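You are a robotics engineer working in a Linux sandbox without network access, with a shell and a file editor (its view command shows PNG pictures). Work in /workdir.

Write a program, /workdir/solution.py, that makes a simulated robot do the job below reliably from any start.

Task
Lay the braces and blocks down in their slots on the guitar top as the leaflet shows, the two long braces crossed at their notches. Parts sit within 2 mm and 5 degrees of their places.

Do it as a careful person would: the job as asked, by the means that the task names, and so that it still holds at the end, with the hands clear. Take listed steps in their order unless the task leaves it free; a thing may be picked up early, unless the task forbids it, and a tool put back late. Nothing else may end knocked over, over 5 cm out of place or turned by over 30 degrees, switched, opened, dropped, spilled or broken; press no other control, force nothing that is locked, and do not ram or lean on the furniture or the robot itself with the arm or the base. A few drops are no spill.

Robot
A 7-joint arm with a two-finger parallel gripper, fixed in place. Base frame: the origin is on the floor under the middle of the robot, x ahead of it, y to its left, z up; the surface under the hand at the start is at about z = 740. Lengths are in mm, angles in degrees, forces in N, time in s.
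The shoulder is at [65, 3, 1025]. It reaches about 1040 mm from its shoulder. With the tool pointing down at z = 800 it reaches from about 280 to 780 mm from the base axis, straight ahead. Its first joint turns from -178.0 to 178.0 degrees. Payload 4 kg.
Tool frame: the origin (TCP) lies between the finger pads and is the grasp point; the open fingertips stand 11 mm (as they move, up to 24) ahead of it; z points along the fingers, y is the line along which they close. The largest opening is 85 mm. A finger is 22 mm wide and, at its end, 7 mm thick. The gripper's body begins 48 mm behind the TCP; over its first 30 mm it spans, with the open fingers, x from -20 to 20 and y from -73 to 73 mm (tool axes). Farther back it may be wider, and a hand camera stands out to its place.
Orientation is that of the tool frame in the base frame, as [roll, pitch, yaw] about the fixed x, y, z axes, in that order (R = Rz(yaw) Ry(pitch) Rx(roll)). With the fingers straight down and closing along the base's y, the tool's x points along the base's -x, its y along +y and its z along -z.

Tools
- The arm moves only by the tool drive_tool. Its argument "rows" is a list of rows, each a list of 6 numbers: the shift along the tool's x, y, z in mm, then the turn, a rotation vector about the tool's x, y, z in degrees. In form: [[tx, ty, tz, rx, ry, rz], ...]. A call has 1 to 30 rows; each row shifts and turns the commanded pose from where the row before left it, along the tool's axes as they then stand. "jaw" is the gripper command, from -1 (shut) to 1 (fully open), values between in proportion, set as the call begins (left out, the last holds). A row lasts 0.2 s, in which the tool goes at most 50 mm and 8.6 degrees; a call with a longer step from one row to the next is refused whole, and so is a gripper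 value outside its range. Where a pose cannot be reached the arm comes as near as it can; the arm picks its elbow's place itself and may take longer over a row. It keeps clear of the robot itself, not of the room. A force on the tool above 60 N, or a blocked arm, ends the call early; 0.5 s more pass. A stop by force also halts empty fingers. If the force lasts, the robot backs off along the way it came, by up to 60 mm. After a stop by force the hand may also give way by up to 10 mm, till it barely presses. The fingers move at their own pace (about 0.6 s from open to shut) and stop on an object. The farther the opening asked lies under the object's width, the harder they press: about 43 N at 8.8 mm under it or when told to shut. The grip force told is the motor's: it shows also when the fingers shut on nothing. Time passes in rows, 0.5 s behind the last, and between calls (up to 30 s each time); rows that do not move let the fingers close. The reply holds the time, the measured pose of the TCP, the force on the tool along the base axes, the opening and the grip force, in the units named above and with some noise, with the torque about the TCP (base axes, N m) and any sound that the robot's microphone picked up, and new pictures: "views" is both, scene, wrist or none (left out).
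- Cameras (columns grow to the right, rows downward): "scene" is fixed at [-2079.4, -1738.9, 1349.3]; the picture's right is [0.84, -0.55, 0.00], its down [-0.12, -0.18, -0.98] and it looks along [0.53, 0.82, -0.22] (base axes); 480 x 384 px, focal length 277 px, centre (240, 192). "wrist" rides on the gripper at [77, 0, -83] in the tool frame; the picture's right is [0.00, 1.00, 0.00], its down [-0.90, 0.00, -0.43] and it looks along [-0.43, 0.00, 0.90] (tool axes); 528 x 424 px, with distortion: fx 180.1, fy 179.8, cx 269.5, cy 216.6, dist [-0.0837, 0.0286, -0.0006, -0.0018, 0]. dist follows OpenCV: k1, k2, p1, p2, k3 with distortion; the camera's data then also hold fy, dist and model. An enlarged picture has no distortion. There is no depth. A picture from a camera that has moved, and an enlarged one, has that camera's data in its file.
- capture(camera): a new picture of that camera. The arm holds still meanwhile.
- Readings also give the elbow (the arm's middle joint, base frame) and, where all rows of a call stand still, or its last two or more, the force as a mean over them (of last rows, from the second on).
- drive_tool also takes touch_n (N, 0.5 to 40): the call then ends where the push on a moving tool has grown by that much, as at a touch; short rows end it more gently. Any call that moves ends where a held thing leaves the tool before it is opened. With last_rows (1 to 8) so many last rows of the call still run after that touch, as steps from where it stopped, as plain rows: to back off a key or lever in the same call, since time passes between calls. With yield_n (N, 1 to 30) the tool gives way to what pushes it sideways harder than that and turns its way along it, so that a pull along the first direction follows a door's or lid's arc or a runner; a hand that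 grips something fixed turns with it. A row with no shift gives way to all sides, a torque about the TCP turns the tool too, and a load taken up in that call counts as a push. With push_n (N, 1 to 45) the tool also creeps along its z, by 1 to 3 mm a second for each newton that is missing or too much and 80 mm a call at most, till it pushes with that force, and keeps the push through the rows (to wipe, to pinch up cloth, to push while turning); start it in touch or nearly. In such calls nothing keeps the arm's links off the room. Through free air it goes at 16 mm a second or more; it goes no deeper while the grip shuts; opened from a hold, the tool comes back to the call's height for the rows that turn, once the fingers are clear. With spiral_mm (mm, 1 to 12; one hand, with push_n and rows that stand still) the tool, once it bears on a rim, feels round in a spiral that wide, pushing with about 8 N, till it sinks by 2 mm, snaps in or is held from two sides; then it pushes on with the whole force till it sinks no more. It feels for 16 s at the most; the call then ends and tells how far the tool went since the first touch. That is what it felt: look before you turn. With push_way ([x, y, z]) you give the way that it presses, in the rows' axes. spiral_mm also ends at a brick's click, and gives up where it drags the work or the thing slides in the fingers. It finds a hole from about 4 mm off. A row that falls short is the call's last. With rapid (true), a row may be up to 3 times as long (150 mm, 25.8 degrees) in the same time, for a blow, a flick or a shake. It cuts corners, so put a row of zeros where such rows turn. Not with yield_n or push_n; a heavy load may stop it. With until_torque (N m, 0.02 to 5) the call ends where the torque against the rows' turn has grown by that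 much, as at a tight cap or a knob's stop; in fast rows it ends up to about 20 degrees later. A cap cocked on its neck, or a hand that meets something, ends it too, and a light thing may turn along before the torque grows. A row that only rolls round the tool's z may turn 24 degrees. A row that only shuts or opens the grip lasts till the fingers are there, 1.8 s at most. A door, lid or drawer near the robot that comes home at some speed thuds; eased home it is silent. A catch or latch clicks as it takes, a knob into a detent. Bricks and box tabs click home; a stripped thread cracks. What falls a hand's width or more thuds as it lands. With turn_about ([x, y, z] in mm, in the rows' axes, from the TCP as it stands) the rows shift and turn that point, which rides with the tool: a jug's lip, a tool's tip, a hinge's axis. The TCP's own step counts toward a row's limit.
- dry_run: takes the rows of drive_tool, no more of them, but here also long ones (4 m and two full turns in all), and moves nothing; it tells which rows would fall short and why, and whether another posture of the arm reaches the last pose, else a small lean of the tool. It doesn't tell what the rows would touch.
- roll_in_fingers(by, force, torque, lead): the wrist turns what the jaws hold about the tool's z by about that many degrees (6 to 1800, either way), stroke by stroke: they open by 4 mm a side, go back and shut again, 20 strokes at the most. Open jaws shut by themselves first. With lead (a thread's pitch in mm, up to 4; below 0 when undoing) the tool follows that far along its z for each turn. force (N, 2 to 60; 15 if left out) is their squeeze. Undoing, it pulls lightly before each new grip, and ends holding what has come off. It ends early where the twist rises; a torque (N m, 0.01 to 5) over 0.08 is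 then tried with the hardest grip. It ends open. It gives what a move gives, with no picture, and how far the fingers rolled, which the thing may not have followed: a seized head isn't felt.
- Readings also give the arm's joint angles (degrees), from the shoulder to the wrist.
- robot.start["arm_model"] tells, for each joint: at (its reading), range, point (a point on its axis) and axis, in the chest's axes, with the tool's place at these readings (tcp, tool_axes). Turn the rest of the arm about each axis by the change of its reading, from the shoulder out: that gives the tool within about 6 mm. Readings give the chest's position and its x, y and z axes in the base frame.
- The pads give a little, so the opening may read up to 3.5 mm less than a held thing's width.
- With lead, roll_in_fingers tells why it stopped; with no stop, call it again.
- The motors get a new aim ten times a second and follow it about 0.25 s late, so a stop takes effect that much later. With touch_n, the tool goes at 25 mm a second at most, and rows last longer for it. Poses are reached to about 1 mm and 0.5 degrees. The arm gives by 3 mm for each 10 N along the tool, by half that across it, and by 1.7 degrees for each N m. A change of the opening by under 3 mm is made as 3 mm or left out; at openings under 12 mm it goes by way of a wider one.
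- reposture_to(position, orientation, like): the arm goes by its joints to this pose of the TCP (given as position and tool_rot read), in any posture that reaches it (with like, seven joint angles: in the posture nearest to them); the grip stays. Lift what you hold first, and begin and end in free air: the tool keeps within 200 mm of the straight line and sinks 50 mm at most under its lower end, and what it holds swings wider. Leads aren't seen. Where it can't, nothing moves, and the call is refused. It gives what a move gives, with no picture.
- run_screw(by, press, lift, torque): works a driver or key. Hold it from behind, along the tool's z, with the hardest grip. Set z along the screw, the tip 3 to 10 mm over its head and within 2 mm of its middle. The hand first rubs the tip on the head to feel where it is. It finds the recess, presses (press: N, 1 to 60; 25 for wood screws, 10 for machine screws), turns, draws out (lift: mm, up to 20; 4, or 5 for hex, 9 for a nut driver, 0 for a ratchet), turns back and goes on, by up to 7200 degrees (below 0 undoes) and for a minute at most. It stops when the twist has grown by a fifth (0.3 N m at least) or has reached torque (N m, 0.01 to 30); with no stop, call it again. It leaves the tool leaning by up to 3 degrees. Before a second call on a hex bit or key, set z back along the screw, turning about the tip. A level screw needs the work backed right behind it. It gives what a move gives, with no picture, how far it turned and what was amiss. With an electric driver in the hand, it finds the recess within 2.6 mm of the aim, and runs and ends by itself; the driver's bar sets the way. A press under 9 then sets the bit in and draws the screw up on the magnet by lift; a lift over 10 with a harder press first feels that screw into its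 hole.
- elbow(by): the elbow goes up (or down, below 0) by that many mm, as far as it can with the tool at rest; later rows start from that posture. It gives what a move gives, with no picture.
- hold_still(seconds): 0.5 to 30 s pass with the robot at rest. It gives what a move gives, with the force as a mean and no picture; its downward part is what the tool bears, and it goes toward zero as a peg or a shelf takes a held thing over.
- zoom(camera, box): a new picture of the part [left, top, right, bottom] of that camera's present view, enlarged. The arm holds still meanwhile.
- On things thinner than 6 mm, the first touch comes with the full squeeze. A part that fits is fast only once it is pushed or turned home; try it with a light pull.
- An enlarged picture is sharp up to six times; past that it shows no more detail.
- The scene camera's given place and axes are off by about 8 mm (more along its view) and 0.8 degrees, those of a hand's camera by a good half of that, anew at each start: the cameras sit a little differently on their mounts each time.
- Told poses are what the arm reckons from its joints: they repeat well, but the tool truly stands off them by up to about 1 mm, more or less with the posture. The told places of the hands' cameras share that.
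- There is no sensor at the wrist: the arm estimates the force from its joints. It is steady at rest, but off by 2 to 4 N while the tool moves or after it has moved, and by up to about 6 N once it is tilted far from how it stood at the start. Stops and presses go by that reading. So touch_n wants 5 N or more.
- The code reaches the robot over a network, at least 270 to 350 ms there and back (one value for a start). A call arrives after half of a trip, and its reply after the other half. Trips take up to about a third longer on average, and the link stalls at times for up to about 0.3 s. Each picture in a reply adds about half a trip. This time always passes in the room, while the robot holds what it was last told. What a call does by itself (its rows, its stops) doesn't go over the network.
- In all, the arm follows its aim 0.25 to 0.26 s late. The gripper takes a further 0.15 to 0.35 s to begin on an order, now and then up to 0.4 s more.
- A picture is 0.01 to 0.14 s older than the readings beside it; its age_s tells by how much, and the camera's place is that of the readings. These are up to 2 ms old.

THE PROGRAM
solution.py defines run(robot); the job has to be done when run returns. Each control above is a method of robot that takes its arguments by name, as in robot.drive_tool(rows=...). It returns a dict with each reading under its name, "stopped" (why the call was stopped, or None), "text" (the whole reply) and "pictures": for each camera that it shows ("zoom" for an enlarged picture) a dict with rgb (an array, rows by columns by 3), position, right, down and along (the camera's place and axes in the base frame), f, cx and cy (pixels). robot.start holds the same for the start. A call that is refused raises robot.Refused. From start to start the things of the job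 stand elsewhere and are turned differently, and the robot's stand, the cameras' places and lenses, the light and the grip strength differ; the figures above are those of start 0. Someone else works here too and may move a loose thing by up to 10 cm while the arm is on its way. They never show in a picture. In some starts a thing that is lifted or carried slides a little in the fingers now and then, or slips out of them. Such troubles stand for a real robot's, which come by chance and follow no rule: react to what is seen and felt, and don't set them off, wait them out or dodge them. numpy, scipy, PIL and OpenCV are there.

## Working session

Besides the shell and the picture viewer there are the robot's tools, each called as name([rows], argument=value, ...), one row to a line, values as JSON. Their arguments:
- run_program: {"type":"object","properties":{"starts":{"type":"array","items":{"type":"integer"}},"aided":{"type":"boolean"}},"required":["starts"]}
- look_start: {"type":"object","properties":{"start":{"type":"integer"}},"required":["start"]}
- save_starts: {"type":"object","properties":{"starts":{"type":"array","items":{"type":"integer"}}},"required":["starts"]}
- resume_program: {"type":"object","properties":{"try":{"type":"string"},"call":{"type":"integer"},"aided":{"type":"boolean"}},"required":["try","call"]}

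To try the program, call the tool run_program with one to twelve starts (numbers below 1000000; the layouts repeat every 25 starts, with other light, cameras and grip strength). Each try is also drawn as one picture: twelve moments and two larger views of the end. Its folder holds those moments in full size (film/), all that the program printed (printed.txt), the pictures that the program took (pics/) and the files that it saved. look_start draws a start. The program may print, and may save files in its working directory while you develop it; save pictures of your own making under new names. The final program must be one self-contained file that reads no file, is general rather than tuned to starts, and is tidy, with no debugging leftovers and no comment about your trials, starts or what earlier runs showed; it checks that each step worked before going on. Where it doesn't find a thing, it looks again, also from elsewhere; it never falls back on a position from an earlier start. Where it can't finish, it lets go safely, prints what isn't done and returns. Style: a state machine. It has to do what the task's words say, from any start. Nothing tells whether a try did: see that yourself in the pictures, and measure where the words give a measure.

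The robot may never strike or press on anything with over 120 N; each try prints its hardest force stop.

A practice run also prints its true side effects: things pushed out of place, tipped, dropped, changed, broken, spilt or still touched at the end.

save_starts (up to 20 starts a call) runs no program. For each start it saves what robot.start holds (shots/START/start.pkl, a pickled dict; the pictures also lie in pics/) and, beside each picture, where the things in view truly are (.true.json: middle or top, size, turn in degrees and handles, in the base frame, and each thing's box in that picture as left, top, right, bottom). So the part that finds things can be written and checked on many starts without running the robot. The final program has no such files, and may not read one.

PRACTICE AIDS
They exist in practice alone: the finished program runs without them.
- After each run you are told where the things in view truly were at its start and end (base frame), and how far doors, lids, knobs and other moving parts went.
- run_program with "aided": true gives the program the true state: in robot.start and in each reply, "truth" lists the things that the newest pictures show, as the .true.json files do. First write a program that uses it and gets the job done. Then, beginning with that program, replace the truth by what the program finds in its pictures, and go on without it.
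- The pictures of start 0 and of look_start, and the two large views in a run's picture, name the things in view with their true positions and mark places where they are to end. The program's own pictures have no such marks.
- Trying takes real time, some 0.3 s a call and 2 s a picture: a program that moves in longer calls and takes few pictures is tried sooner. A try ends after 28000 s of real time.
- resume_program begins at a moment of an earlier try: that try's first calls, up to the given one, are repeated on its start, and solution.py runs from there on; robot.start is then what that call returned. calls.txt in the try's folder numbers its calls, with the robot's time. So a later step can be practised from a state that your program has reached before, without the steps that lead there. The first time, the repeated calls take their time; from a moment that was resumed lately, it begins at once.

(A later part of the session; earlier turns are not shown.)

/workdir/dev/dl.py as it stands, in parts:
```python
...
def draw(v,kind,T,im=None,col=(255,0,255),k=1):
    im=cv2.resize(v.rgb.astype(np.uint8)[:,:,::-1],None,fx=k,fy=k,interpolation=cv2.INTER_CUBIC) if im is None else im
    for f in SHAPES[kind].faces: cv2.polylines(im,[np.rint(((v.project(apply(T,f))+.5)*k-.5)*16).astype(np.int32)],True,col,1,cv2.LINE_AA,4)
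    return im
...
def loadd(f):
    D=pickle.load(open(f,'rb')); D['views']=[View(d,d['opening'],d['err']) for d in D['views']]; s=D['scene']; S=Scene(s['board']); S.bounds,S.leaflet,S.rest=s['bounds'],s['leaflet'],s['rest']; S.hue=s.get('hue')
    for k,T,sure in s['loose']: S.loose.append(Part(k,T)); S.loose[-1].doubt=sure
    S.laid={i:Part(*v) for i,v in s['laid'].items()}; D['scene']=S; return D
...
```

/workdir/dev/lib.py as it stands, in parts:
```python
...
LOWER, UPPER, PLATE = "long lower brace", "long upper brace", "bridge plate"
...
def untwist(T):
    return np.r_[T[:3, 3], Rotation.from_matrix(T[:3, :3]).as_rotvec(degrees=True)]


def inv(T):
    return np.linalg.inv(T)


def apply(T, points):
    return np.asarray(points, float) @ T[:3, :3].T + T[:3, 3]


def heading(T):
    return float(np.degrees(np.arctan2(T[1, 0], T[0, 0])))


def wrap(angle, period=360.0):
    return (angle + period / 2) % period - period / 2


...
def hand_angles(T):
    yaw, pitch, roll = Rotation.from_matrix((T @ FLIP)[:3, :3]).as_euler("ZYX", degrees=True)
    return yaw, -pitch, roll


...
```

```bash
cd /workdir/dev; cat p3_arm.py p4_scene.py
```

```text
# ------------------------------------------------------------------ the arm
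class Blocked(Exception):
    """A move that cannot be made, or that was stopped on its way."""


class Arm:
    """Moves the tool to poses, and keeps track of the pose that is commanded."""

    def __init__(self, robot):
        self.robot = robot
        self.shoulder = np.array(robot.start["chest position"], float)
        self.shoulder[:2] += robot.start["arm_model"]["point"][0][:2]
        self.mount_error = np.zeros(6)
        self.biases = []
        self.note(robot.start)
        self.command = self.tool

    def note(self, reply):
        self.reply, self.opening = reply, float(reply["opening"])
        roll, pitch, yaw = reply["tool_rot"]
        bias = np.mean(self.biases[-12:], 0) if self.biases else 0.0
        self.tool = pose(np.array(reply["position"], float) + bias, yaw, pitch, roll)
        return reply

    # -------------------------------------------------------------- reach
    def bearing(self, T, back=HAND_LENGTH):
        """The side, seen from the shoulder, on which the wrist lies, or a point that far behind T."""
        wrist = apply(T, (0, 0, -back)) - self.shoulder
        return float(np.degrees(np.arctan2(wrist[1], wrist[0])))

    def joints(self, T):
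        """Stretch from shoulder to wrist, and the last two joints, with the elbow up."""
        wrist = T[:3, 3] - HAND_LENGTH * T[:3, 2] - self.shoulder
        stretch, out = np.linalg.norm(wrist), np.hypot(wrist[0], wrist[1])
        dip = np.arccos(np.clip((stretch ** 2 + FOREARM ** 2 - UPPER_ARM ** 2) / (2 * stretch * FOREARM), -1, 1))
        slope = np.arctan2(wrist[2], out) - dip
        forearm = np.r_[wrist[:2] / out * np.cos(slope), np.sin(slope)] @ T[:3, :3]
        return stretch, np.degrees(np.arccos(forearm[2])), np.degrees(np.arctan2(forearm[1], forearm[0]))

    def reaches(self, T, slack=0.0):
        stretch, bend, spin = self.joints(T)
        return 255 + slack < stretch < 729 - slack and 8 < bend < 114 - slack / 3 and abs(spin) < 166 - slack

    # -------------------------------------------------------------- moves
    def path(self, goals, speed=45.0, start=None, turn=8.0):
        """Poses one row apart through the goals, never turning the wrist through its stop."""
        def numbers(T):
            yaw, lean, roll = hand_angles(T)
            return np.r_[T[:3, 3], self.bearing(T) + wrap(yaw - self.bearing(T)), lean, roll]

        poses, here = [], numbers(self.command if start is None else start)
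        for goal in goals:
            change = numbers(goal) - here
            if np.abs(change).max() < 0.2 and goal is not goals[-1]:
                continue
            need = max(np.linalg.norm(change[:3]) / speed, np.abs(change[3:]).sum() / turn, 1e-6)
            ramp = np.arange(1, int(np.ceil(need)) + (3 if need > 1 else 1))
            steps = np.minimum(np.minimum(ramp, ramp[::-1]), 2.0)
            for part in np.cumsum(steps) / steps.sum():
                at = here + change * part
                poses.append(hand(at[:3], *at[3:]))
            here = here + change
        return poses

    def rows(self, poses):
        chain = [self.command] + list(poses)
        return [untwist(inv(a) @ b).round(4).tolist() for a, b in zip(chain, chain[1:])]

    def drive(self, poses, **options):
        """Run the poses as rows.  Tells whether the robot ended the call early."""
        for first in range(0, len(poses), 30):
            chunk = poses[first:first + 30]
            reply = self.note(self.robot.drive_tool(rows=self.rows(chunk), **options))
            self.command = self.tool if reply["stopped"] else chunk[-1]
            if reply["stopped"]:
                return True
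        return False

    def move(self, *goals, speed=45.0, **options):
        """Go through free air.  Raises Blocked where the arm does not get there."""
        poses = self.path(goals, speed)
        for first in range(0, len(poses), 30):
            chunk = poses[first:first + 30]
            stopped = self.drive(chunk, **options)
            miss = untwist(inv(chunk[-1]) @ self.tool)
            self.command = self.tool
            if stopped or np.linalg.norm(miss[:3]) > 15 or np.linalg.norm(miss[3:]) > 3:
                raise Blocked(self.reply["stopped"] or "the arm fell short of a pose")

    def trust(self, share):
        """Take that share of the difference between command and reading for a lasting one."""
        self.command = self.command @ twist(share * untwist(inv(self.command) @ self.tool))

    def descend(self, goal, heights):
        """Come down on the goal by stages, averaging out the arm's errors.  Tells of a touch."""
        for stage, height in enumerate(heights):
            if self.feel(raised(goal, height), 7, 5):
                return True
            self.trust(max(1 / (stage + 1), 0.4))
        return False

    def set_jaws(self, opening, rows=2):
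        self.drive([self.command] * rows, jaw=jaw_for(opening))

    def feel(self, goal, force=6.0, step=2.0):
        """Creep to the goal, and tell whether a touch ended that."""
        return self.drive(self.path([goal], step), touch_n=force)

    def unwind(self, T):
        """Go by the joints to T, into the posture with the elbow up and the wrist mid-range."""
        roll, pitch, yaw = Rotation.from_matrix(T[:3, :3]).as_euler("xyz", degrees=True)
        like = [self.bearing(T), 15, 0, 85, 0, 75, float(self.joints(T)[2])]
        self.note(self.robot.reposture_to(position=T[:3, 3].tolist(), orientation=[roll, pitch, yaw], like=like))
        self.command = self.tool

    # -------------------------------------------------------------- pictures
    def look(self, points=None, box=None):
        """An enlarged picture that takes in these points, or this box of the camera's view."""
        if points is not None:
            pixels = View(dict(self.robot.start["pictures"]["wrist"], rgb=np.zeros((2, 2, 3))), 0, np.zeros(6)
                          ).project(points, self.tool @ MOUNT @ twist(self.mount_error))
            box = np.r_[pixels.min(0), pixels.max(0)]
        size = np.array(PICTURE_SIZE, float)
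        low, high = np.clip(box[:2], 0, size), np.clip(box[2:], 0, size)
        half = size * np.clip(((high - low) / size).max(), 1 / 6, 1) / 2
        middle = np.clip((low + high) / 2, half, size - half)
        reply = self.robot.zoom(camera="wrist", box=[int(round(v)) for v in np.r_[middle - half, middle + half]])
        view = View(reply["pictures"]["zoom"], self.opening, self.mount_error)
        self.biases.append(view.tool[:3, 3] - np.array(self.reply["position"], float))
        self.tool = view.tool
        return view


def jaw_for(opening):
    return float(np.clip(opening / 42.5 - 1, -1, 1))




# ------------------------------------------------------------------ what lies on the bench
CELL = 1.5
GRID = np.stack(np.meshgrid(np.arange(-330, 620, CELL), np.arange(-760, 760, CELL), indexing="ij"), -1)


class Part:
    """A brace or block.  `doubt` names what is still to be looked at: its stance or its notch."""

    def __init__(self, kind, T, doubt=None):
        self.kind, self.pose, self.doubt = kind, T, doubt

    @property
    def shape(self):
        return SHAPES[self.kind]

    @property
    def middle(self):
        return apply(self.pose, (0, 0, self.shape.height / 2))

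    def solid(self):
        return apply(self.pose, self.shape.vertices)


def bare_bench(view):
    """The pixels that show the green bench."""
    green = (view.woodiness < -0.06) & (view.blueness < -0.02) & (view.brightness > 20)
    level = np.median(view.woodiness[green]) if green.mean() > 0.02 else -0.16
    return (view.woodiness < 0.25 * level + 0.01) & (view.woodiness < -0.02) & (view.blueness < 0)


def sound_hole(wider, height):
    x, y, radius = SOUND_HOLE
    return np.array([apply(pose((x, y, height), angle), (radius + wider, 0, 0)) for angle in range(0, 360, 10)])


@functools.lru_cache(maxsize=None)
def plain_map(own_slot):
    """The distance from the board's wood on a grid of millimetres round the board's middle."""
    plain = np.ones((600, 600), np.uint8)
    polygons = [(BOARD_BOX[[0, 2, 6, 4]] * 1.02, 0), (MAT_POLYGON * 0.985, 1), (sound_hole(0, MAT_TOP), 0)]
    polygons += [(slot_outline(slot), 0) for slot in range(len(SLOTS)) if slot != own_slot]
    for points, value in polygons:
        cv2.fillPoly(plain, [np.rint((points[:, 1::-1] + 300) * 16).astype(np.int32)], value, cv2.LINE_8, 4)
    return cv2.distanceTransform(plain, cv2.DIST_L2, 3)


def match_footprint(worth, size):
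    """The best place for a rectangle on a map of worths: score, cell, angle and the cells under it."""
    rows, cols = worth.shape
    spread, best = int(np.hypot(*size) / 2) + 1, (-np.inf, (0, 0), 0.0)
    if size[0] > 1.8 * np.hypot(rows, cols):
        return (*best, np.zeros(worth.shape, bool))

    def footprint(along_rows, along_cols, angle):
        offsets = np.stack(np.meshgrid(along_rows, along_cols, indexing="ij"), -1)
        return (np.abs(offsets @ pose(yaw=angle)[:2, :2]) <= size / 2).all(-1)

    steps = np.arange(-spread, spread + 1)
    for angle in np.arange(0, 180, min(10.0, 200 / size[0])):
        model = footprint(steps, steps, angle).astype(np.float32)
        match = cv2.filter2D(worth, -1, model * size.prod() / model.sum(), borderType=cv2.BORDER_CONSTANT)
        _, score, _, (col, row) = cv2.minMaxLoc(cv2.blur(match, (3, 3)))
        best = max(best, (score, (row, col), angle))
    score, (row, col), angle = best
    return (*best, footprint(np.arange(rows) - row, np.arange(cols) - col, angle))


def poses_in_lump(shape, points):
    """Rough poses of a part that fills about the space of these points."""
    middle = points.mean(0)
    if shape.length > 3 * max(shape.width, shape.height):
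        axis = np.linalg.eigh(np.cov(points.T))[1][:, -1]
        middle = middle + axis * np.percentile((points - middle) @ axis, [2, 98]).mean()
        yaw, pitch = np.degrees([np.arctan2(axis[1], axis[0]), -np.arcsin(axis[2])])
        angles = [(yaw, pitch, roll) for roll in range(0, 360 if shape.scalloped else 180, 45)]
    else:
        angles = [(yaw, *tilt) for yaw in range(0, 180, 30) for tilt in ((0, 0), (0, 45), (0, 90), (0, 135), (90, 0))]
    return [pose(middle, *turn) @ pose((0, 0, -shape.height / 2)) for turn in angles]


class Scene:
    """The board and its hue, the bench's bounds in the board frame, the leaflet and the parts."""

    def __init__(self, board):
        self.board, self.level = board, board[2, 3]
        self.bounds = self.leaflet = self.rest = self.hue = None
        self.loose, self.laid = [], {}

    def parts(self, *without):
        return [p for p in self.loose + list(self.laid.values()) if p not in without]

    def missing(self):
        """The kinds of which a part is neither laid nor known on the bench; long braces count alike."""
        def tally(kinds):
            return collections.Counter(LOWER if kind == UPPER else kind for kind in kinds)

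        return sorted(tally(slot[0] for slot in SLOTS) - tally(part.kind for part in self.parts()))

    def fixtures(self):
        solids = [apply(self.board, BOARD_BOX)]
        solids += [apply(self.board, np.vstack([bout, bout * (1, 1, 0)])) for bout in MAT_BOUTS]
        solids += [] if self.leaflet is None else [apply(self.leaflet, LEAFLET)]
        return solids

    def rest_bars(self):
        return [] if self.rest is None else [apply(self.rest, bar) for bar in REST_BARS]

    def covered(self, view, *without, margin=2.0):
        """The pixels that the fingers, the plate's rest or known parts take up."""
        mask = view.paint([] if PLATE in self.missing() else self.rest_bars(), grow=2)
        for part in without:
            mask &= ~view.paint_part(part.kind, part.pose)
        mask |= view.fingers(margin)
        for part in self.parts(*without):
            if view.faces(part.solid()):
                mask |= view.paint_part(part.kind, part.pose, grow=2)
        return mask

    def off_bench(self, view, solids):
        """The pixels that show these solids, or what lies beyond the bench."""
        mask = view.paint([solid for solid in solids if view.faces(solid)], grow=2)
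        at = apply(inv(self.board), view.on_level(self.level))[:, :2]
        return mask | ~((at > self.bounds[0] + 3) & (at < self.bounds[1] - 3)).all(1).reshape(mask.shape)

    def on_board(self, points):
        return (np.abs(apply(inv(self.board), points)[..., :2] - (0, BOARD_SHIFT)) < np.array(BOARD_HALF) - 3).all(-1).any()

    def pale(self, view):
        """The pixels that may look like light wood: the guitar top's, and the board's edge."""
        def flat(polygons, grow=0):
            return view.paint(faces=[apply(self.board, polygon) for polygon in polygons], grow=grow)

        low = BOARD_TOP / MAT_TOP
        edge = flat([MAT_POLYGON * (1.075, 1.04, height) for height in (low, 1)], 2)
        edge &= ~flat([MAT_POLYGON * (0.985, 0.99, 1)])
        edge |= view.paint(self.fixtures()[:1], grow=3) & ~flat([BOARD_BOX[[1, 3, 7, 5]] * (0.975, 0.985, 1)])
        hole = flat([sound_hole(1.5, MAT_TOP)], 1) & ~(flat([sound_hole(-6, BOARD_TOP)]) & flat([sound_hole(-6, MAT_TOP)]))
        return edge | hole | flat([slot_outline(slot, SLOT_PLAY, SLOT_DEPTH) for slot in range(len(SLOTS))], 1)

    def plain(self, points, own_slot=None):
        """How far points at the mat's height keep off any wood of the board, in mm."""
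        cells = np.rint(apply(inv(self.board), points)[:, :2] + 300).astype(int).clip(0, 599)
        return plain_map(own_slot)[cells[:, 0], cells[:, 1]]

    def wooden(self, view, own_slot=None):
        """The pixels in which wood of the board may show, against which a part does not stand out."""
        return (self.plain(view.on_level(self.level + MAT_TOP), own_slot) < 1.5).reshape(view.warm.shape)

    # -------------------------------------------------------------- the fixed things
    def votes(self, views, masks, height, cells=GRID):
        """For each cell of the grid at this height, how many views have it in their masks."""
        points = apply(self.board, np.dstack([cells, np.full(cells.shape[:2], height)]))
        counts = np.zeros((len(masks[0]),) + cells.shape[:2], np.uint8)
        for view, own in zip(views, masks):
            pixels = view.project(points).astype(np.float32)
            for count, mask in zip(counts, own):
                count += cv2.remap(mask.astype(np.uint8), pixels, None, cv2.INTER_NEAREST)
        return counts

    def map_bench(self, views):
        """Find the board's hue, the bench's edges and the leaflet."""
        self.hue = np.median(np.concatenate([
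            view.hue[view.paint(self.fixtures()[:1]) & ~view.paint(self.fixtures()[1:3], grow=4) & ~view.fingers()]
            for view in views]))
        masks = [(bare_bench(view) & ~view.fingers(), ~view.fingers()) for view in views]
        green, seen = self.votes(views, masks, 0.0)
        bare = cv2.morphologyEx((green > 0).astype(np.uint8), cv2.MORPH_OPEN, np.ones((7, 7), np.uint8)) > 0
        spans = [np.flatnonzero(bare.sum(1 - axis) > 60)[[0, -1]] for axis in (0, 1)]
        self.bounds = np.array([GRID[i, j] for i, j in zip(*spans)])
        within = ((GRID > self.bounds[0]) & (GRID < self.bounds[1])).all(-1) & (GRID[..., 0] > BOARD_HALF[0] + 5)
        taken = np.where(within & (seen > 0), np.where(bare, -1.0, 1.0), 0.0).astype(np.float32)
        size, best = int(560 / CELL), (0.0, None)
        local = (np.stack(np.meshgrid(*[np.arange(size)] * 2, indexing="ij"), -1) - size // 2) * CELL
        for angle in np.arange(-30, 30.1, 1.0):
            x, y = np.moveaxis(local @ pose(yaw=angle)[:2, :2], -1, 0)
            depth = np.minimum(x + LEAFLET_HALF[0], LEAFLET_HALF[1] - np.abs(y))
            model = (np.sign(depth) * (np.abs(depth) < 20) * (x < 40)).astype(np.float32)
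            match = cv2.filter2D(taken, -1, model, borderType=cv2.BORDER_CONSTANT) / np.abs(model).sum()
            _, score, _, (col, row) = cv2.minMaxLoc(match)
            if score > max(best[0], 0.5):
                best = score, self.board @ pose((*GRID[row, col], 0), angle)
        self.leaflet = best[1]

    # -------------------------------------------------------------- the parts
    def evidence(self, view, *without):
        """The view, where it can tell nothing, where it shows wood and where the bare bench."""
        unknown = self.covered(view, *without) | self.off_bench(view, self.fixtures())
        bare = bare_bench(view)
        return view, unknown, ~unknown & ~bare & (view.warm > 0), ~unknown & bare

    def evidence_by_hue(self, view, dark, *without):
        """The like for a dark or a light part that may lie anywhere, also on the template."""
        brown = view.paint(self.fixtures()[:1], grow=3) & ~view.paint(faces=[apply(self.board, MAT_POLYGON)])
        brown |= view.paint([apply(self.board, sound_hole(1.5, MAT_TOP))], grow=1)
        tinted = view.hue > self.hue + 0.07 * brown if dark else view.hue < self.hue - 0.06
        tinted = ndimage.binary_opening(tinted & (view.yellow > 0.08 * view.brightness + 3) & ~bare_bench(view), np.ones((3, 3)))
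        hidden = self.covered(view, *without) | self.off_bench(view, self.fixtures()[3:] + self.rest_bars())
        unknown = hidden if dark else hidden | self.pale(view)
        return view.showing(tinted), unknown, tinted & ~unknown, ~ndimage.binary_dilation(tinted) & ~hidden

    def settled(self, kind, T):
        """T, raised as far as the part would else be sunk into the mat."""
        points = apply(T, SHAPES[kind].points)
        within = (np.abs(apply(inv(self.board), points)[:, :2]) < BOARD_HALF).all(1)
        lowest = points[within & (self.plain(points) > 2), 2].min(initial=np.inf)
        return raised(T, np.clip(self.level + MAT_TOP - lowest, 0, 3))

    def rested(self, kind, T):
        """Whether a part at T is the bridge plate on its rest."""
        return kind == PLATE and T[2, 3] > self.level + 5 and T[2, 2] > 0.995 and not self.on_board(T[:3, 3])

    def judge(self, evidence, kind, T, reaches=(5, 3, 1.5), askew=False):
        """Fit a loose part: its pose, the area of wood that it explains, and its truth (0 to 1)."""
        shape = SHAPES[kind]
        evidence = [e for e in evidence if e[0].inside(e[0].project(apply(T, shape.points[::9]))).any()]
        on_rest = self.rested(kind, T) and PLATE in self.missing()

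        def bars(view, T):
            return view.paint([apply(raised(T, -REST_HEIGHT), bar) for bar in REST_BARS] if on_rest else [])

        up = np.abs(T[2, :3]) > 0.8
        sights = [(view, unknown | bars(view, T) & ~view.paint_part(kind, T)) for view, unknown, _, _ in evidence]
        T, share = fit_part(sights, kind, T, np.where(np.r_[~up, up] | askew, 8, FIXED), reaches)
        right = wrong = 0.0
        for view, _, wood, bare in evidence:
            mask = view.paint_part(kind, T) | bars(view, T)
            area = (np.linalg.norm(T[:3, 3] - view.eye) / view.focal[0]) ** 2
            right, wrong = right + area * (mask & wood).sum(), wrong + area * (mask & bare).sum()
        return T, (right - wrong) * (0.5 + share), min(share + 0.3, 1.0) * right / (right + wrong + 1e-6)

    def restings(self, fallen):
        """The ways in which the missing parts may rest: kind, pose over the bench, size."""
        for kind in self.missing():
            shape, turns = SHAPES[kind], [np.eye(4)]
            if fallen:
                turns += [pose(roll=roll) for roll in ((90, -90, 180) if shape.scalloped else (90,))]
                turns += [pose(pitch=90)] if "block" in kind else []
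            for turn in turns:
                low, high = np.sort(apply(turn, shape.corners[[0, -1]]), 0)
                yield kind, shifted(turn, -np.r_[(low + high)[:2] / 2, low[2]]), high - low
            if kind == PLATE:
                yield kind, pose((0, 0, REST_HEIGHT)), shape.size + (0, 0, REST_HEIGHT)

    def guesses(self, views, masks, window, patch, fallen):
        """The parts and poses whose footprints fit into a patch of the grid, the fullest first."""
        cells, found = GRID[window], []
        wood, bare, dark = self.votes(views, masks, 3.0, cells)
        for kind, resting, size in self.restings(fallen):
            clear = bare + (0 if SHAPES[kind].scalloped else self.votes(views, masks, size[2] - 2, cells)[1])
            worth = np.where(clear > 0, -1.0, 1.0 * patch).astype(np.float32)
            score, cell, angle, under = match_footprint(worth, size[:2] / CELL)
            if score > 0.35 * size[:2].prod() / CELL ** 2 and (dark[under].sum() > 0.4 * wood[under].sum()) == SHAPES[kind].dark:
                found.append((score, kind, self.board @ pose((*cells[cell], 0), angle) @ resting))
        found.sort(key=lambda guess: -guess[0])
        return [(kind, T) for score, kind, T in found if score > 0.3 * found[0][0]]

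    def drop_moved(self, views):
        """Forget the loose parts whose places these views show without them."""
        for part in list(self.loose):
            points = apply(part.pose, part.shape.points[::5])
            showing = [view for view in views if view.faces(points) and view.inside(view.project(points), 8).mean() > 0.3]
            evidence = [self.evidence(view, part) for view in showing]
            if any((~view.lookup(unknown, view.project(points))).mean() > 0.3 for view, unknown, _, _ in evidence):
                T, _, truth = self.judge(evidence, part.kind, part.pose, reaches=(2, 1.5))
                if truth < 0.75 or np.linalg.norm(T[:3, 3] - part.pose[:3, 3]) > 3:
                    self.loose.remove(part)

    def find_parts(self, views, fallen, close=False):
        """Add the missing parts that explain the wood in these views.  They may have `fallen` over."""
        while self.missing():
            evidence, fits = [self.evidence(view) for view in views], []
            masks = [(wood, cv2.erode(bare.astype(np.uint8), np.ones((2, 2), np.uint8)), wood & (view.hue > self.hue))
                     for view, _, wood, bare in evidence]
            wood, bare, _ = self.votes(views, masks, 3.0)
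            _, labels, stats, _ = cv2.connectedComponentsWithStats(((wood > 0) & (bare == 0)).astype(np.uint8))
            for label in np.flatnonzero(stats[1:, 4] * CELL ** 2 > 80) + 1:
                left, top, width, height = stats[label, :4]
                window = np.s_[max(top - 8, 0):top + height + 8, max(left - 8, 0):left + width + 8]
                fits += self.best_fit(evidence, self.guesses(views, masks, window, labels[window] == label, fallen), fallen)
            if not fits:
                break
            for kind, T, _, _ in sorted(fits, key=lambda fit: -fit[3]):
                if kind in self.missing():
                    self.add(kind, T, "stance" if fallen and not close else None)

    def best_fit(self, evidence, guesses, fallen):
        """The fit that explains most, as a list of one or none.  A fallen part may lean on something."""
        fits = sorted(((kind, *self.judge(evidence, kind, T)) for kind, T in guesses), key=lambda fit: -fit[2])
        if fallen and fits and fits[0][3] < (0.8 if fits[0][0] == PLATE else 0.95):
            for kind, T, _, _ in fits[:3]:
                T, area, truth = self.judge(evidence, kind, T, (6, 4, 3, 1.5), askew=True)
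                if -2 < apply(T, SHAPES[kind].vertices)[:, 2].min() - self.level < 20:
                    fits.append((kind, T, area / 1.15, truth))
        return sorted((fit for fit in fits if fit[3] > 0.7), key=lambda fit: -fit[2])[:1]

    def add(self, kind, T, doubt):
        if T[2, 2] < 0 and not SHAPES[kind].scalloped:
            T = T @ pose((0, 0, SHAPES[kind].height), roll=180)
        self.loose.append(Part(kind, T, doubt or ("notch" if kind == LOWER and T[2, 2] > 0.995 else None)))
        if self.rested(kind, T) and (self.rest is None or np.linalg.norm(self.rest[:2, 3] - T[:2, 3]) > 25):
            self.rest = pose((*T[:2, 3], self.level), heading(T))

    # -------------------------------------------------------------- parts that have gone astray
    def hull(self, evidence, heights, cells, least):
        """The points, and their labels, of lumps that `least` views show as wood and none as bare."""
        masks = [(wood, bare) for _, _, wood, bare in evidence]
        counts = np.array([self.votes([e[0] for e in evidence], masks, height, cells) for height in heights])
        solid = (counts[:, 0] >= least) & (counts[:, 1] == 0)
        layer, row, col = np.nonzero(solid)
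        labels = ndimage.label(solid, np.ones((3, 3, 3)))[0][solid]
        return np.c_[cells[row, col], np.asarray(heights)[layer]], labels

    def traces(self, views):
        """Where these views show wood of a missing part's colour: that colour and a place, the plainest first."""
        found = []
        for dark in {SHAPES[kind].dark for kind in self.missing()}:
            points, labels = self.hull([self.evidence_by_hue(view, dark) for view in views], range(3, 46, 6), GRID, 3)
            found += [(size, dark, apply(self.board, points[labels == label].mean(0)))
                      for label, size in enumerate(np.bincount(labels)) if size > 12]
        return [(dark, place) for _, dark, place in sorted(found, key=lambda trace: -trace[0])]

    def find_stray(self, views, dark, place, guesses):
        """Add the missing part that lies, in whatever pose, at this place.  Tells whether there is one."""
        kinds = [kind for kind in self.missing() if SHAPES[kind].dark == dark]
        evidence = [self.evidence_by_hue(view, dark) for view in views]
        reach = max((0.75 * SHAPES[kind].length + 25 for kind in kinds), default=0)
        low, high = np.clip((apply(inv(self.board), place)[:2] - GRID[0, 0] + [[-reach], [reach]]) / CELL, 0, None).astype(int)
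        points, labels = self.hull(evidence, np.arange(1, 90, 2.0), GRID[low[0]:high[0] + 1, low[1]:high[1] + 1], 2)
        sizes = np.bincount(labels, minlength=1)
        if sizes.max() > 30:
            big = sizes[labels] > 0.15 * sizes.max()
            points, labels = apply(self.board, points[big]), labels[big]
            nearest = labels == labels[np.linalg.norm(points - place, axis=1).argmin()]
            lumps = [points] if nearest.all() else [points, points[nearest]]
            guesses = guesses + [(kind, T) for kind in kinds for lump in lumps for T in poses_in_lump(SHAPES[kind], lump)]
        fits = [(kind, *self.judge(evidence, kind, T, (9, 6, 4), askew=True)) for kind, T in guesses if kind in kinds]
        fits = [(kind, *self.judge(evidence, kind, T, (4, 3, 2, 1.5), askew=True))
                for kind, T, _, _ in sorted(fits, key=lambda fit: -fit[2])[:4]]
        log('   strays', sizes.max(), [(k[:5], round(a), round(t, 2)) for k, _, a, t in fits])
        fits = [fit for fit in fits if fit[3] > 0.7 and fit[2] > 0.4 * SHAPES[fit[0]].length * SHAPES[fit[0]].width]
        if fits:
            kind, T, _, _ = max(fits, key=lambda fit: fit[2])
            self.add(kind, self.settled(kind, T), None)
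        return bool(fits)
```

```bash
cd /workdir/dev; cat devlog.py hook_drop.py g.sh t48.py t51.py dl.py
```

```text
# ---- dev
import pickle as _pk, time as _tm
_N=[0]; _JOB=[]
def _pic(v):
    M=v.tool@MOUNT
    return dict(rgb=v.rgb.astype(np.uint8),f=v.focal[0],cx=v.centre[0]+.5,cy=v.centre[1]+.5,position=M[:3,3],right=M[:3,0],down=M[:3,1],along=M[:3,2],opening=v.opening,err=untwist(inv(M)@v.camera))
def _scene(S):
    return dict(board=S.board,bounds=S.bounds,leaflet=S.leaflet,rest=S.rest,hue=S.hue,loose=[(p.kind,p.pose,p.doubt) for p in S.loose],laid={k:(p.kind,p.pose) for k,p in S.laid.items()})
def _tr(J,d):
    if 'held' not in d or not d['truth']: return ''
    m=J.part.middle; t=min(d['truth'],key=lambda t:np.linalg.norm(m-t['centre']))
    return f" truth {((t['centre']-m)@J.arm.tool[:3,:3]).round(1)} {wrap(t['yaw']-heading(J.part.pose),180):.0f} tilt {t.get('tilt')}"
def log(*a,dump=None):
    J=_JOB[0]; tag=''
    if dump:
        _N[0]+=1; d=dict(dump); d['views']=[_pic(v) for v in d['views']]; d['scene']=_scene(d['scene']); d['truth']=J.arm.last_truth
        tag=f' #{_N[0]}'+_tr(J,d); _pk.dump(d,open(f'd{_N[0]:03d}.pkl','wb'))
    with np.printoptions(suppress=True,linewidth=200), open('log.txt','a') as f: print(f"{J.arm.reply['time_s']:6.1f}",*a,tag,file=f)
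def run(robot):
    J=Job(robot); _JOB.append(J); J.arm.last_truth=None; z=robot.zoom
    class R:
        def __getattr__(s,k): return getattr(robot,k)
        def zoom(s,**k):
            r=z(**k); J.arm.last_truth=r.get('truth'); return r
    J.arm.robot=R()
    J.run()

# ---- drop hook
_carry=Job.carry; _DROPPED=set(); _RNG=[]
def carry(self):
    arm,part=self.arm,self.part
    if not _RNG: _RNG.append(np.random.default_rng(int(abs(self.scene.board[0,3]*1000))%100000)); _RNG.append(DROP_SLOTS(_RNG[0]))
    rng=_RNG[0]
    if self.slot in _DROPPED or self.slot not in _RNG[1]: return _carry(self)
    _DROPPED.add(self.slot); mode=rng.choice(['travel','travel','hover','low'])
    laying=self.planner.laying(part,self.held,self.seat_of(self.slot),self.grasp.width)
    if laying is None: return _carry(self)
    goal=self.planner.hover(part,self.held,laying[1]); jaw=jaw_for(self.grasp.width+8)
    if mode=='travel':
        poses=arm.path(self.planner.route(goal,part,apply(self.held,part.shape.points[::3])))
        over=[i for i,T in enumerate(poses) if self.scene.on_board((T@self.held)[:3,3])]
        i=max(1,min(rng.choice(over)-3,len(poses)-4)); arm.drive(poses[:i]); arm.drive(poses[i:i+4],jaw=jaw)
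    else:
        self.travel(goal)
        if mode=='low': arm.move(raised(laying[1],rng.uniform(6,12)+(9 if part.kind==UPPER else 0))@pose((*rng.uniform(-3,3,2),0))@inv(self.held))
        arm.drive([arm.command]*3,jaw=jaw)
    arm.move(raised(arm.tool,50)); arm.set_jaws(0,3)
    log('HOOK',self.slot,mode)
    raise Blocked('hook')
Job.carry=carry
_choose=Job.choose
def choose(self):
    if STOP_AT in self.scene.laid: return None
    return _choose(self)
Job.choose=choose
#!/bin/sh
# g.sh run from to [width]
grep -vE "   at |   reg | check |state (choose|select|approach|grip|examine|set_down|carry|recover|survey|rest_on_rim|lower|release|press_home|check|search|review|clear_template)| look | down | seen | opening | traces | touch " ../runs/$1/log.txt | sed 's/np.float64//g; s/[()]//g; s/array//g; s/  */ /g; s/-0\.,/0,/g; s/\.,/,/g; s/\.\]/]/g; s/; the commanded.*//' | awk -v a=$2 -v b=$3 '$1>=a && $1<=b' | cut -c1-${4:-110}
from dl import *
import sys
class A(Arm):
    def __init__(s,st):
        R=pickle.load(open(f'../shots/{st%25}/start.pkl','rb'))
        s.shoulder=np.array(R['chest position'],float); s.shoulder[:2]+=R['arm_model']['point'][0][:2]; s.tool=hand((400,0,1000),0); s.opening=85; s.command=s.tool
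def setup(run,n):
    D=loadd(f'../runs/{run}/d{int(n):03d}.pkl'); S=D['scene']; a=A(int(run.split('start')[1])); return D,S,a,Planner(a,S)
if __name__=='__main__':
    D,S,a,P=setup(*sys.argv[1:3])
    print('shoulder in board',apply(inv(S.board),a.shoulder).round())
    for p in S.loose:
        print(p.kind,untwist(inv(S.board)@p.pose).round())
        if p.kind=='tone bar':
            def bs(part,options):
                room=Room(S,part)
                for w,st in options: print('  ',[round(room.around_hand(T,0),1) for T in st[:2]],[np.round(a.joints(T)) for T in st[:2]],[P.workable(T) for T in st[:2]])
            P.best_stroke=bs; P.tipping(p)
from t48 import *
run,n,kind=sys.argv[1:4]
D,S,a,P=setup(run,n)
np.set_printoptions(suppress=True,precision=1,linewidth=160)
for p in S.loose:
    if p.kind==kind:
        print('part',untwist(inv(S.board)@p.pose).round(1))
        for q in S.parts(p):
            d=np.linalg.norm(apply(q.pose,q.shape.points)[:,None]-apply(p.pose,p.shape.points),axis=2).min()
            if d<40: print('   near',q.kind,round(d,1),untwist(inv(S.board)@q.pose).round())
        print('   fixtures',Room(S,*S.loose).clearance(apply(raised(p.pose,.5),p.shape.points)))
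        for purpose in (LAY,MOVE):
            c,g=P.grasp(p,purpose,slot_pose(S.board,int(sys.argv[4])))
            if g:
                L=inv(p.pose)@g.tool; print('  ',purpose,round(c,1),g[1:-1],np.round(hand_angles(L)),'tips',[apply(L,(x,y,tip_length(g.width))).round(1) for y in (-g.width/2,g.width/2) for x in (-11,11)])
from lib import *
import json,glob,pickle
def load(f,err,opening=85):
    d=json.load(open(f[:-4]+'.json')); d['rgb']=cv2.imread(f)[:,:,::-1]; return View(d,opening,err)
def draw(v,kind,T,im=None,col=(255,0,255),k=1):
    im=cv2.resize(v.rgb.astype(np.uint8)[:,:,::-1],None,fx=k,fy=k,interpolation=cv2.INTER_CUBIC) if im is None else im
    for f in SHAPES[kind].faces: cv2.polylines(im,[np.rint(((v.project(apply(T,f))+.5)*k-.5)*16).astype(np.int32)],True,col,1,cv2.LINE_AA,4)
    return im
def sheet(ims,n,path='../pics/a.png',size=None):
    if size: ims=[cv2.resize(i,size,interpolation=cv2.INTER_AREA) for i in ims]
    ims=list(ims)+[ims[0]*0]*(-len(ims)%n); cv2.imwrite(path,np.vstack([np.hstack(ims[i:i+n]) for i in range(0,len(ims),n)]))
def truth(s):
    th={}
    for c in ('scene','wrist'):
        for t in json.load(open(f'../shots/{s%25}/pics/000_{c}.true.json'))['things']: th[(t['name'],tuple(t['centre']))]=t
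    return list(th.values())
def loadd(f):
    D=pickle.load(open(f,'rb')); D['views']=[View(d,d['opening'],d['err']) for d in D['views']]; s=D['scene']; S=Scene(s['board']); S.bounds,S.leaflet,S.rest=s['bounds'],s['leaflet'],s['rest']; S.hue=s.get('hue')
    for k,T,sure in s['loose']: S.loose.append(Part(k,T)); S.loose[-1].doubt=sure
    S.laid={i:Part(*v) for i,v in s['laid'].items()}; D['scene']=S; return D
def bgr(v): return v.rgb.astype(np.uint8)[:,:,::-1].copy()
def edge(im,m,col=(255,0,255)): cv2.drawContours(im,cv2.findContours(m.astype(np.uint8),cv2.RETR_LIST,1)[0],-1,col,1); return im
def crop(v,im,P,r,size=300):
    c=v.project(np.array(P,float)); return cv2.resize(cv2.getRectSubPix(im,(2*r,2*r),tuple(map(float,c))),(size,size),interpolation=cv2.INTER_CUBIC)
log=lambda *a,**k:None
import lib; lib.log=lambda *a,**k: print(*a)
```

```bash
cd /workdir/dev; ./g.sh 047_start12 740 1250 150 | head -90; ls ../runs/047_start12 | head -20
```

```text
 756.9 pushed [ 6.7 -1.28 -1.6 -0.3 0.4 -0.29] [-4.4, 6.8, -1.0] 
 760.3 arc [0.1, 0.3, -1.4] None 
 774.9 round [227. 651. 757] #44
 774.9 strays 2157 ['tone ', 4840, 0.78, 'tone ', 4842, 0.78, 'tone ', 3827, 0.66, 'tone ', 2715, 0.56] 
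 774.9 SLOT 11 tone bar cost 9.8 [29, 8, 10, 0] move [-160. 10. 1] 
 789.7 grip 0.0 25.9 [0.6, 0.4, 3.0] 
 799.2 examined ['tone bar', [ 0, 0, 1], [-2, 1, 0]] #46
 799.2 SLOT 11 tone bar cost 13.5 [29, 8, 20, 0] move [-160. 20. -0] 
 815.0 grip 0.0 23.4 [-1.3, -0.1, 4.9] 
 824.5 examined ['tone bar', [0, 0, 1], [-6, 7, -0]] #48
 824.5 SLOT 11 tone bar cost 11.0 [15, 8, 0, 0] lay [180. -0. -0] 
 837.6 grip 8.0 31.9 [0.9, -0.6, -0.8] 
 837.6 inhand [-0.06 -0.04 -0.03] 0.93 8.0 #50 truth [-0.2 0.2 -1.6] -0 tilt 0
 842.2 inhand [-0. -0.05 -0. ] 1.0 8.0 #51 truth [ 0.4 0.1 -1.2] -0 tilt 1
 861.3 state read_notch 
 865.5 notch [0.21 0.94 0.24 0.24] #53
 865.5 SLOT 12 long lower brace cost 0.4 [21, 9, 0, 0] lay [-180. 0. -0] 
 877.5 grip 8.7 31.7 [0.2, -0.5, 0.1] 
 877.5 inhand [0.47 0.19 0.24] 1.0 8.7 #55 truth [ 0.1 -0.3 -1.5] 0 tilt 0
 882.6 inhand [ 0.05 -0.09 -0.09] 1.0 8.7 #56 truth [-0. 0.1 -1.9] 0 tilt 0
 902.1 state read_notch 
 906.9 notch [0.29 0.31 0.06 0.86] #58
 906.9 SLOT 13 long upper brace cost 1.7 [21, 9, 0, 0] lay [180. 0. 0] 
 919.4 grip 9.1 31.1 [0.8, -0.6, 0.9] 
 919.4 inhand [-0.02 -0.09 -0.02] 0.95 9.1 #60 truth [ 0.6 -0.1 -1.6] -0 tilt 0
 925.6 inhand [-0.05 0.1 0.11] 0.97 8.7 #61 truth [-0.3 1. -1.2] -0 tilt 0
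 925.6 state cross 
 933.7 cross [-0.19 -0.16 -1.33 0. 0. -0.08] 
 956.6 state lift_off 
 977.5 examined ['long lower brace', [0, 0, 1], [0, 0, -0]] #62
1003.0 state read_notch 
1008.3 notch [0.22 0.06 0.6 0.11] #64
1008.3 SLOT 13 long upper brace cost 1.7 [21, 9, 0, 0] lay [-180. 0. -0] 
1020.3 grip 8.7 32.0 [0.3, -0.5, 0.3] 
1020.3 inhand [0.14 0.09 0.15] 1.0 8.7 #66 truth [ 0.8 -0.1 -1.6] 0 tilt 0
1026.5 inhand [-0. 0.01 -0.01] 1.0 8.7 #67 truth [ 0.4 1.2 -1.1] 0 tilt 0
1026.5 state cross 
1035.1 cross [-0.32 -0.53 -0.33 -0.2 -0. 0.25] 
1056.8 state lift_off 
1077.3 examined ['long lower brace', [0, 0, 1], [0, -1, -0]] #68
1103.1 state read_notch 
1107.9 notch [0.18 0.16 0.8 0.01] #70
1107.9 SLOT 13 long upper brace cost 1.7 [21, 9, 0, 0] lay [-180. 0. -0] 
1119.6 grip 8.7 32.3 [0.6, -0.3, 0.3] 
1119.6 inhand [0.3 0.09 0.1 ] 1.0 8.7 #72 truth [ 0. -0.5 -1.8] -0 tilt 0
1125.8 inhand [-0.02 -0.03 0.03] 0.97 8.7 #73 truth [ 0.6 1.1 -1.3] -0 tilt 0
1125.8 state cross 
1134.5 cross [-0.3 -0.49 0.25 0. -0. 0.24] 
1156.3 state lift_off 
1177.0 examined ['long lower brace', [0, 0, 1], [-1, -1, -0]] #74
1202.4 state read_notch 
1207.3 notch [0.07 0. 0.68 0.26] #76
1207.3 SLOT 13 long upper brace cost 1.7 [21, 9, 0, 0] lay [-180. 0. -0] 
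1219.2 grip 8.7 32.6 [0.5, -0.2, 0.5] 
1219.2 inhand [0.12 0.04 0.05] 1.0 8.7 #78 truth [ 0. -0.4 -1.8] 0 tilt 0
1225.4 inhand [-0.07 0. 0.07] 0.99 8.7 #79 truth [ 0. 1.6 -1.1] -0 tilt 1
1225.4 state cross 
1233.5 cross [ 0.5 0.29 -0.01 0.2 0.2 -0.23] 
calls.txt
d001.pkl
d002.pkl
d003.pkl
d004.pkl
d005.pkl
d006.pkl
d007.pkl
d008.pkl
d009.pkl
d010.pkl
d011.pkl
d012.pkl
d013.pkl
d014.pkl
d015.pkl
d016.pkl
d017.pkl
d018.pkl
d019.pkl
```

```bash
cd /workdir/dev; awk '$1>=877 && $1<=1003' ../runs/047_start12/log.txt | grep -v "   at " | cut -c1-150; python3 - <<'E'
from dl import *
np.set_printoptions(suppress=True,precision=2,linewidth=160)
D=loadd('../runs/047_start12/d061.pkl'); S=D['scene']
for t in D['truth']:
    if 'long' in t['name'] or 'tone' in t['name']: print(t['name'],apply(inv(S.board),t['centre']),wrap(t['yaw']-heading(S.board)),t.get('tilt'))
print({k:untwist(inv(S.board)@p.pose) for k,p in S.laid.items() if k>=10})
E
```

```text
 877.5    grip 8.7 31.7 [0.2, -0.5, 0.1] 
 877.5    inhand [0.47 0.19 0.24] 1.0 8.7  #55 truth [ 0.1 -0.3 -1.5] 0 tilt 0
 877.5 state carry 
 882.6    inhand [ 0.05 -0.09 -0.09] 1.0 8.7  #56 truth [-0.   0.1 -1.9] 0 tilt 0
 882.6    reg [ 0.13  0.08 -0.    0.   -0.    0.05] 313 0.93 
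 882.6 state rest_on_rim 
 888.0    touch [-0.37 -0.36 -0.1   0.1  -0.1  -0.34] [-0.1, 0.1, -0.9] 
 888.0 state lower 
 891.5    touch [-0.08  0.12 -0.1   0.1  -0.1   0.16] [0.4, 0.4, -0.9] 
 891.5 state release 
 894.4 state press_home 
 900.3    touch [-0.45 -0.35 -0.3  -0.    0.1   0.  ] [0.6, -0.7, 0.5] 
 902.1 state check 
 902.1    reg [-0.06  0.15 -0.    0.   -0.    0.01] 486 0.95 
 902.1    seen  #57
 902.1    check [-0.08  0.21 -0.1 ] 1.0 wrong 0 110 slot 12 
 902.1 state choose 
 902.1 state select 
 902.1 state read_notch 
 906.9    notch [0.29 0.31 0.06 0.86]  #58
 906.9 state choose 
 906.9 state select 
 906.9 SLOT 13 long upper brace cost 1.7 [21, 9, 0, 0] lay  [180.   0.   0.] 
 906.9 state approach 
 910.5    look [-0.08 -0.47  0.04] 1.0  #59
 917.5    down [ 0.16  0.47 -0.62  0.2  -0.   -0.17] None 
 917.5 state grip 
 919.4    grip 9.1 31.1 [0.8, -0.6, 0.9] 
 919.4    inhand [-0.02 -0.09 -0.02] 0.95 9.1  #60 truth [ 0.6 -0.1 -1.6] -0 tilt 0
 919.4 state carry 
 925.6    inhand [-0.05  0.1   0.11] 0.97 8.7  #61 truth [-0.3  1.  -1.2] -0 tilt 0
 925.6    reg [ 0.12 -0.19 -0.    0.    0.    0.06] 237 0.94 
 925.6 state cross 
 933.7    touch [-0.19 -0.16 -1.33  0.    0.   -0.08] [1.7, -0.5, -0.7] 
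 933.7    cross [-0.19 -0.16 -1.33  0.    0.   -0.08] 
 933.7 state lower 
 936.9    touch [-0.04  0.43 -1.7  -0.   -0.1  -0.08] [1.1, -1.1, 0.0] 
 940.1    touch [-0.12 -0.21 -2.6  -0.   -0.5  -0.08] [0.3, -0.9, -0.8] 
 943.4    touch [-0.1  -0.13 -2.2  -0.3   0.9   0.02] [1.2, -0.8, -0.6] 
 946.7    touch [ 0.35 -0.05 -1.2  -0.   -0.5  -0.08] [1.2, 0.1, -0.4] 
 950.0    touch [-0.32  0.62 -1.6   0.   -0.2   0.02] [0.7, -0.1, -0.3] 
 953.4    touch [ 0.3  -0.19 -1.1   0.4   0.1   0.24] [0.3, 0.0, 0.4] 
 956.6    touch [-1.02 -0.17 -2.5  -0.2  -0.3  -0.29] [0.8, -0.6, -0.4] 
 956.6 state lift_off 
 957.8 state set_down 
 967.8    touch [-0.09  0.4   1.8  -0.2   0.6   0.06] [0.0, 0.0, 0.5] 
 972.3 state choose 
 972.3 state examine 
 977.5 examined [('long lower brace', array([0., 0., 1.]), array([-0., -0., -0.]))]  #62
 977.5 state choose 
 977.5 state review 
 985.4    reg [ 0.26 -0.15  0.    0.    0.    0.01] 586 0.97 
 989.4    reg [-0.19  0.04  0.    0.    0.    0.03] 359 0.96 
 994.1    reg [-0.07  0.11 -0.    0.    0.   -0.01] 430 0.87 
 998.1    reg [ 0.28 -0.06  0.    0.    0.   -0.  ] 549 0.98 
1003.0    reg [ 0.19  0.09  0.    0.    0.   -0.02] 631 0.93 
1003.0    seen  #63
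1003.0    check [ 0.24 -0.55  0.03] 1.0 wrong 110 1299 slot 9 
1003.0    check [-0.2  -0.15  0.16] 1.0 wrong 5 290 slot 10 
1003.0    check [-0.18 -0.32 -0.04] 1.0 wrong 3 348 slot 11 
1003.0    check [-0.22  2.14  0.21] 0.51 wrong 729 1584 slot 12 
1003.0 state choose 
1003.0 state select 
1003.0 state read_notch 
long lower brace [10.01 -8.17 24.47] -47.95476056852672 0
long upper brace [  2.25 -20.2   56.47] -131.95476056852672 0
tone bar [  -4.02 -142.53   23.47] -23.954760568526723 0
tone bar [  18.58 -108.57   23.47] 156.0452394314733 0
{10: array([  18.24, -108.59,   15.  ,   -0.  ,    0.  ,  156.17]), 11: array([  -3.29, -142.53,   15.  ,   -0.  ,    0.  ,  156.  ]), 12: array([ 10.  ,  -8.11,  15.  ,  -0.  ,   0.  , 131.9 ])}
```

```bash
cd /workdir/dev; for f in ../runs/0[34]*/log.txt; do if grep -q "state cross" $f; then echo $f | cut -d/ -f3; grep -B2 -A12 -m1 "state cross" $f | awk '/state release/{exit} /inhand|reg|touch/' | sed 's/  */ /g; s/\] \[.*//' | cut -d' ' -f3- | cut -c1-75 | tr '\n' '|' | sed 's/touch/t/g; s/inhand//' | cut -c1-330; echo; fi; done 2>&1 | tail -60
```

```text
030_start18
[ 0. -0.11 -0.06] 1.0 8.8 #82 truth [-0.9 -0.5 -0.4] 0 tilt 0|[-0.06 0.33 0. -0. 0. 0.07] 125 0.98 |[ 0.94 0.37 0.09 -0.2 0. 0.05|[-0.35 -0.28 -0.3 0.4 0.1 -0.05|

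030_start21
 [-0.04 -0.14 -0.07] 1.0 8.8 #73 truth [-0.6 0.3 0. ] 0 tilt 0|reg [ 0.61 0.33 -0. 0. 0. 0.04] 110 0.93 |t [-0.36 -0.1 0.2 0.21 0. 0.13|t [-0.41 -0.17 -2.37 0.11 0.2 0.13|t [ 0.15 -0.12 -0.22 -0.22 -0.2 -0.17|

030_start22
 [ 0.04 -0.16 0.07] 1.0 8.8 #79 truth [ 0.5 1. -0.2] 0 tilt 0|reg [ 0.03 -0.09 -0. -0. -0. 0.07] 105 1.0 |t [-0.13 -0.11 0.29 -0.1 -0.1 0.23|t [ 0.37 0.4 0. -0.1 0. -0.07|

047_start0
 [-0.03 -0.01 0.02] 0.92 8.8 #63 truth [0.1 0.6 0. ] 0 tilt 1|reg [-0.44 0.17 -0. 0. -0. 0.01] 263 0.97 |[-0.64 0.16 0.29 0.2 0.2 0.12|[-0.38 0.25 -0.3 -0.2 0.1 -0.08|

047_start12
 [-0.05 0.1 0.11] 0.97 8.7 #61 truth [-0.3 1. -1.2] -0 tilt 0|reg [ 0.12 -0.19 -0. 0. 0. 0.06] 237 0.94 |t [-0.19 -0.16 -1.33 0. 0. -0.08|t [-0.04 0.43 -1.7 -0. -0.1 -0.08|t [-0.12 -0.21 -2.6 -0. -0.5 -0.08|t [-0.1 -0.13 -2.2 -0.3 0.9 0.02|t [ 0.35 -0.05 -1.2 -0. -0.5 -0.08|t [-0.32 0.62 -1.6 0. -0.2 0.02|t [ 0.3 -0.19 -1.1 0.4 

047_start2
 [ 0.25 0.01 -0.07] 1.0 8.7 #57 truth [ 1.3 0.1 -1. ] 0 tilt 0|reg [ 0.15 -0.09 -0. 0. -0. 0.01] 248 0.97 |t [-0.12 -0.93 0.27 0.1 -0.1 -0.12|t [ 0.02 0.03 -0.4 0.1 -0.2 -0.02|

047_start4
 [ 0.09 0.09 -0.02] 0.95 8.8 #55 truth [-0.6 -0.1 -2.6] -0 tilt 0|reg [ 0.53 0.45 -0. 0. 0. -0.02] 246 0.97 |t [ 0.18 -1.12 0.21 0.1 0.1 0.01|t [ 0.1 0.6 -1.7 0.1 -0.1 -0.18|t [ 0.67 0.17 -1.5 -0.4 0.1 -0.18|t [-0.7 -0.11 -1.7 0.3 0. 0.31|t [ 0.11 -0.14 -1.3 -0.2 0.1 -0.18|t [-0.02 0.63 -1. 0.2 0. -0.19|t [-0.1 0.4 -0.9 -0.2 0.1
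```

```bash
cd /workdir/dev; awk '$1>=1026 && $1<=1160' ../runs/047_start12/log.txt | grep -E "touch|check.*slot 12" | cut -c1-70; python3 - <<'E'
from dl import *
np.set_printoptions(suppress=True,precision=2,linewidth=160)
D=loadd('../runs/047_start12/d061.pkl'); S=D['scene']; v=D['views'][0]
T=v.tool@D['held']
print(untwist(inv(S.board)@T), hand_angles(inv(S.board)@v.tool), apply(inv(S.board),v.tool[:3,3]))
t=[t for t in D['truth'] if 'upper' in t['name']][0]; print(t)
print(apply(inv(T),t['centre']), wrap(t['yaw']-heading(T),180))
im=draw(v,UPPER,T,k=2); draw(v,LOWER,S.laid[12].pose,im,(0,255,0),2)
cv2.imwrite('../pics/a.png',im)
E
```

```text
1035.1    touch [-0.32 -0.53 -0.33 -0.2  -0.    0.25] [0.7, -0.4, -0.4
1038.0    touch [ 0.35  0.37 -3.6   0.4   0.1  -0.45] [0.7, 0.4, -0.2]
1041.2    touch [ 0.47 -0.36 -2.8  -0.1  -0.6   0.14] [0.6, -0.2, 0.2]
1044.4    touch [-0.72  0.06 -3.2  -0.    0.9   0.25] [0.9, 0.2, 0.5] 
1047.5    touch [ 0.37 -0.72 -3.5  -0.1  -0.1  -0.05] [1.0, 0.1, 1.0] 
1050.5    touch [-0.02  0.36 -3.4  -0.1  -0.1  -0.15] [1.0, -0.5, 2.3]
1053.7    touch [ 0.18 -0.08 -3.5  -0.1  -0.2   0.16] [1.2, -0.7, 0.0]
1056.8    touch [-0.27  0.59 -3.6   0.2  -0.2  -0.27] [0.6, -0.3, -0.1
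1067.3    touch [ 0.06 -0.16  0.88  0.1   0.2  -0.15] [1.0, -0.3, 2.1]
1103.1    check [-0.23  1.92  0.12] 0.53 wrong 629 1441 slot 12 
1134.5    touch [-0.3  -0.49  0.25  0.   -0.    0.24] [0.8, 0.7, -0.2]
1137.5    touch [ 0.31  0.94 -3.8  -0.   -0.   -0.16] [1.0, -0.6, -0.6
1140.6    touch [ 0.34  0.   -3.4  -0.1  -0.4   0.34] [0.9, -0.5, -0.4
1143.8    touch [-0.73  0.02 -2.6  -0.1  -0.1  -0.06] [1.0, -0.7, -0.3
1146.9    touch [-0.28  0.21 -2.7   0.3   0.2  -0.06] [1.1, -0.7, 0.3]
1150.0    touch [-0.4  -0.4  -3.9  -0.    0.7   0.04] [1.0, 0.3, -0.3]
1153.1    touch [-0.13 -0.13 -3.7   0.1  -0.1  -0.04] [1.4, 0.4, 0.0] 
1156.3    touch [ 0.16 -0.23 -2.9  -0.2  -0.4  -0.47] [1.4, 0.1, 0.0] 
[  2.89 -21.11  47.28   0.02   0.19  48.31] (np.float64(-131.6665653857082), np.float64(0.15687540827879692), np.float64(-0.0923795703912105)) [-25.15 -52.56  78.66]
{'name': 'long upper brace', 'centre': [314.0, 401.0, 795.0], 'size': [290.0, 9.0, 16.0], 'yaw': -87.0, 'tilt': 0, 'foot_top_z': [787.0, 803.0]}
[0.23 1.1  9.19] -0.2661629005157238
```

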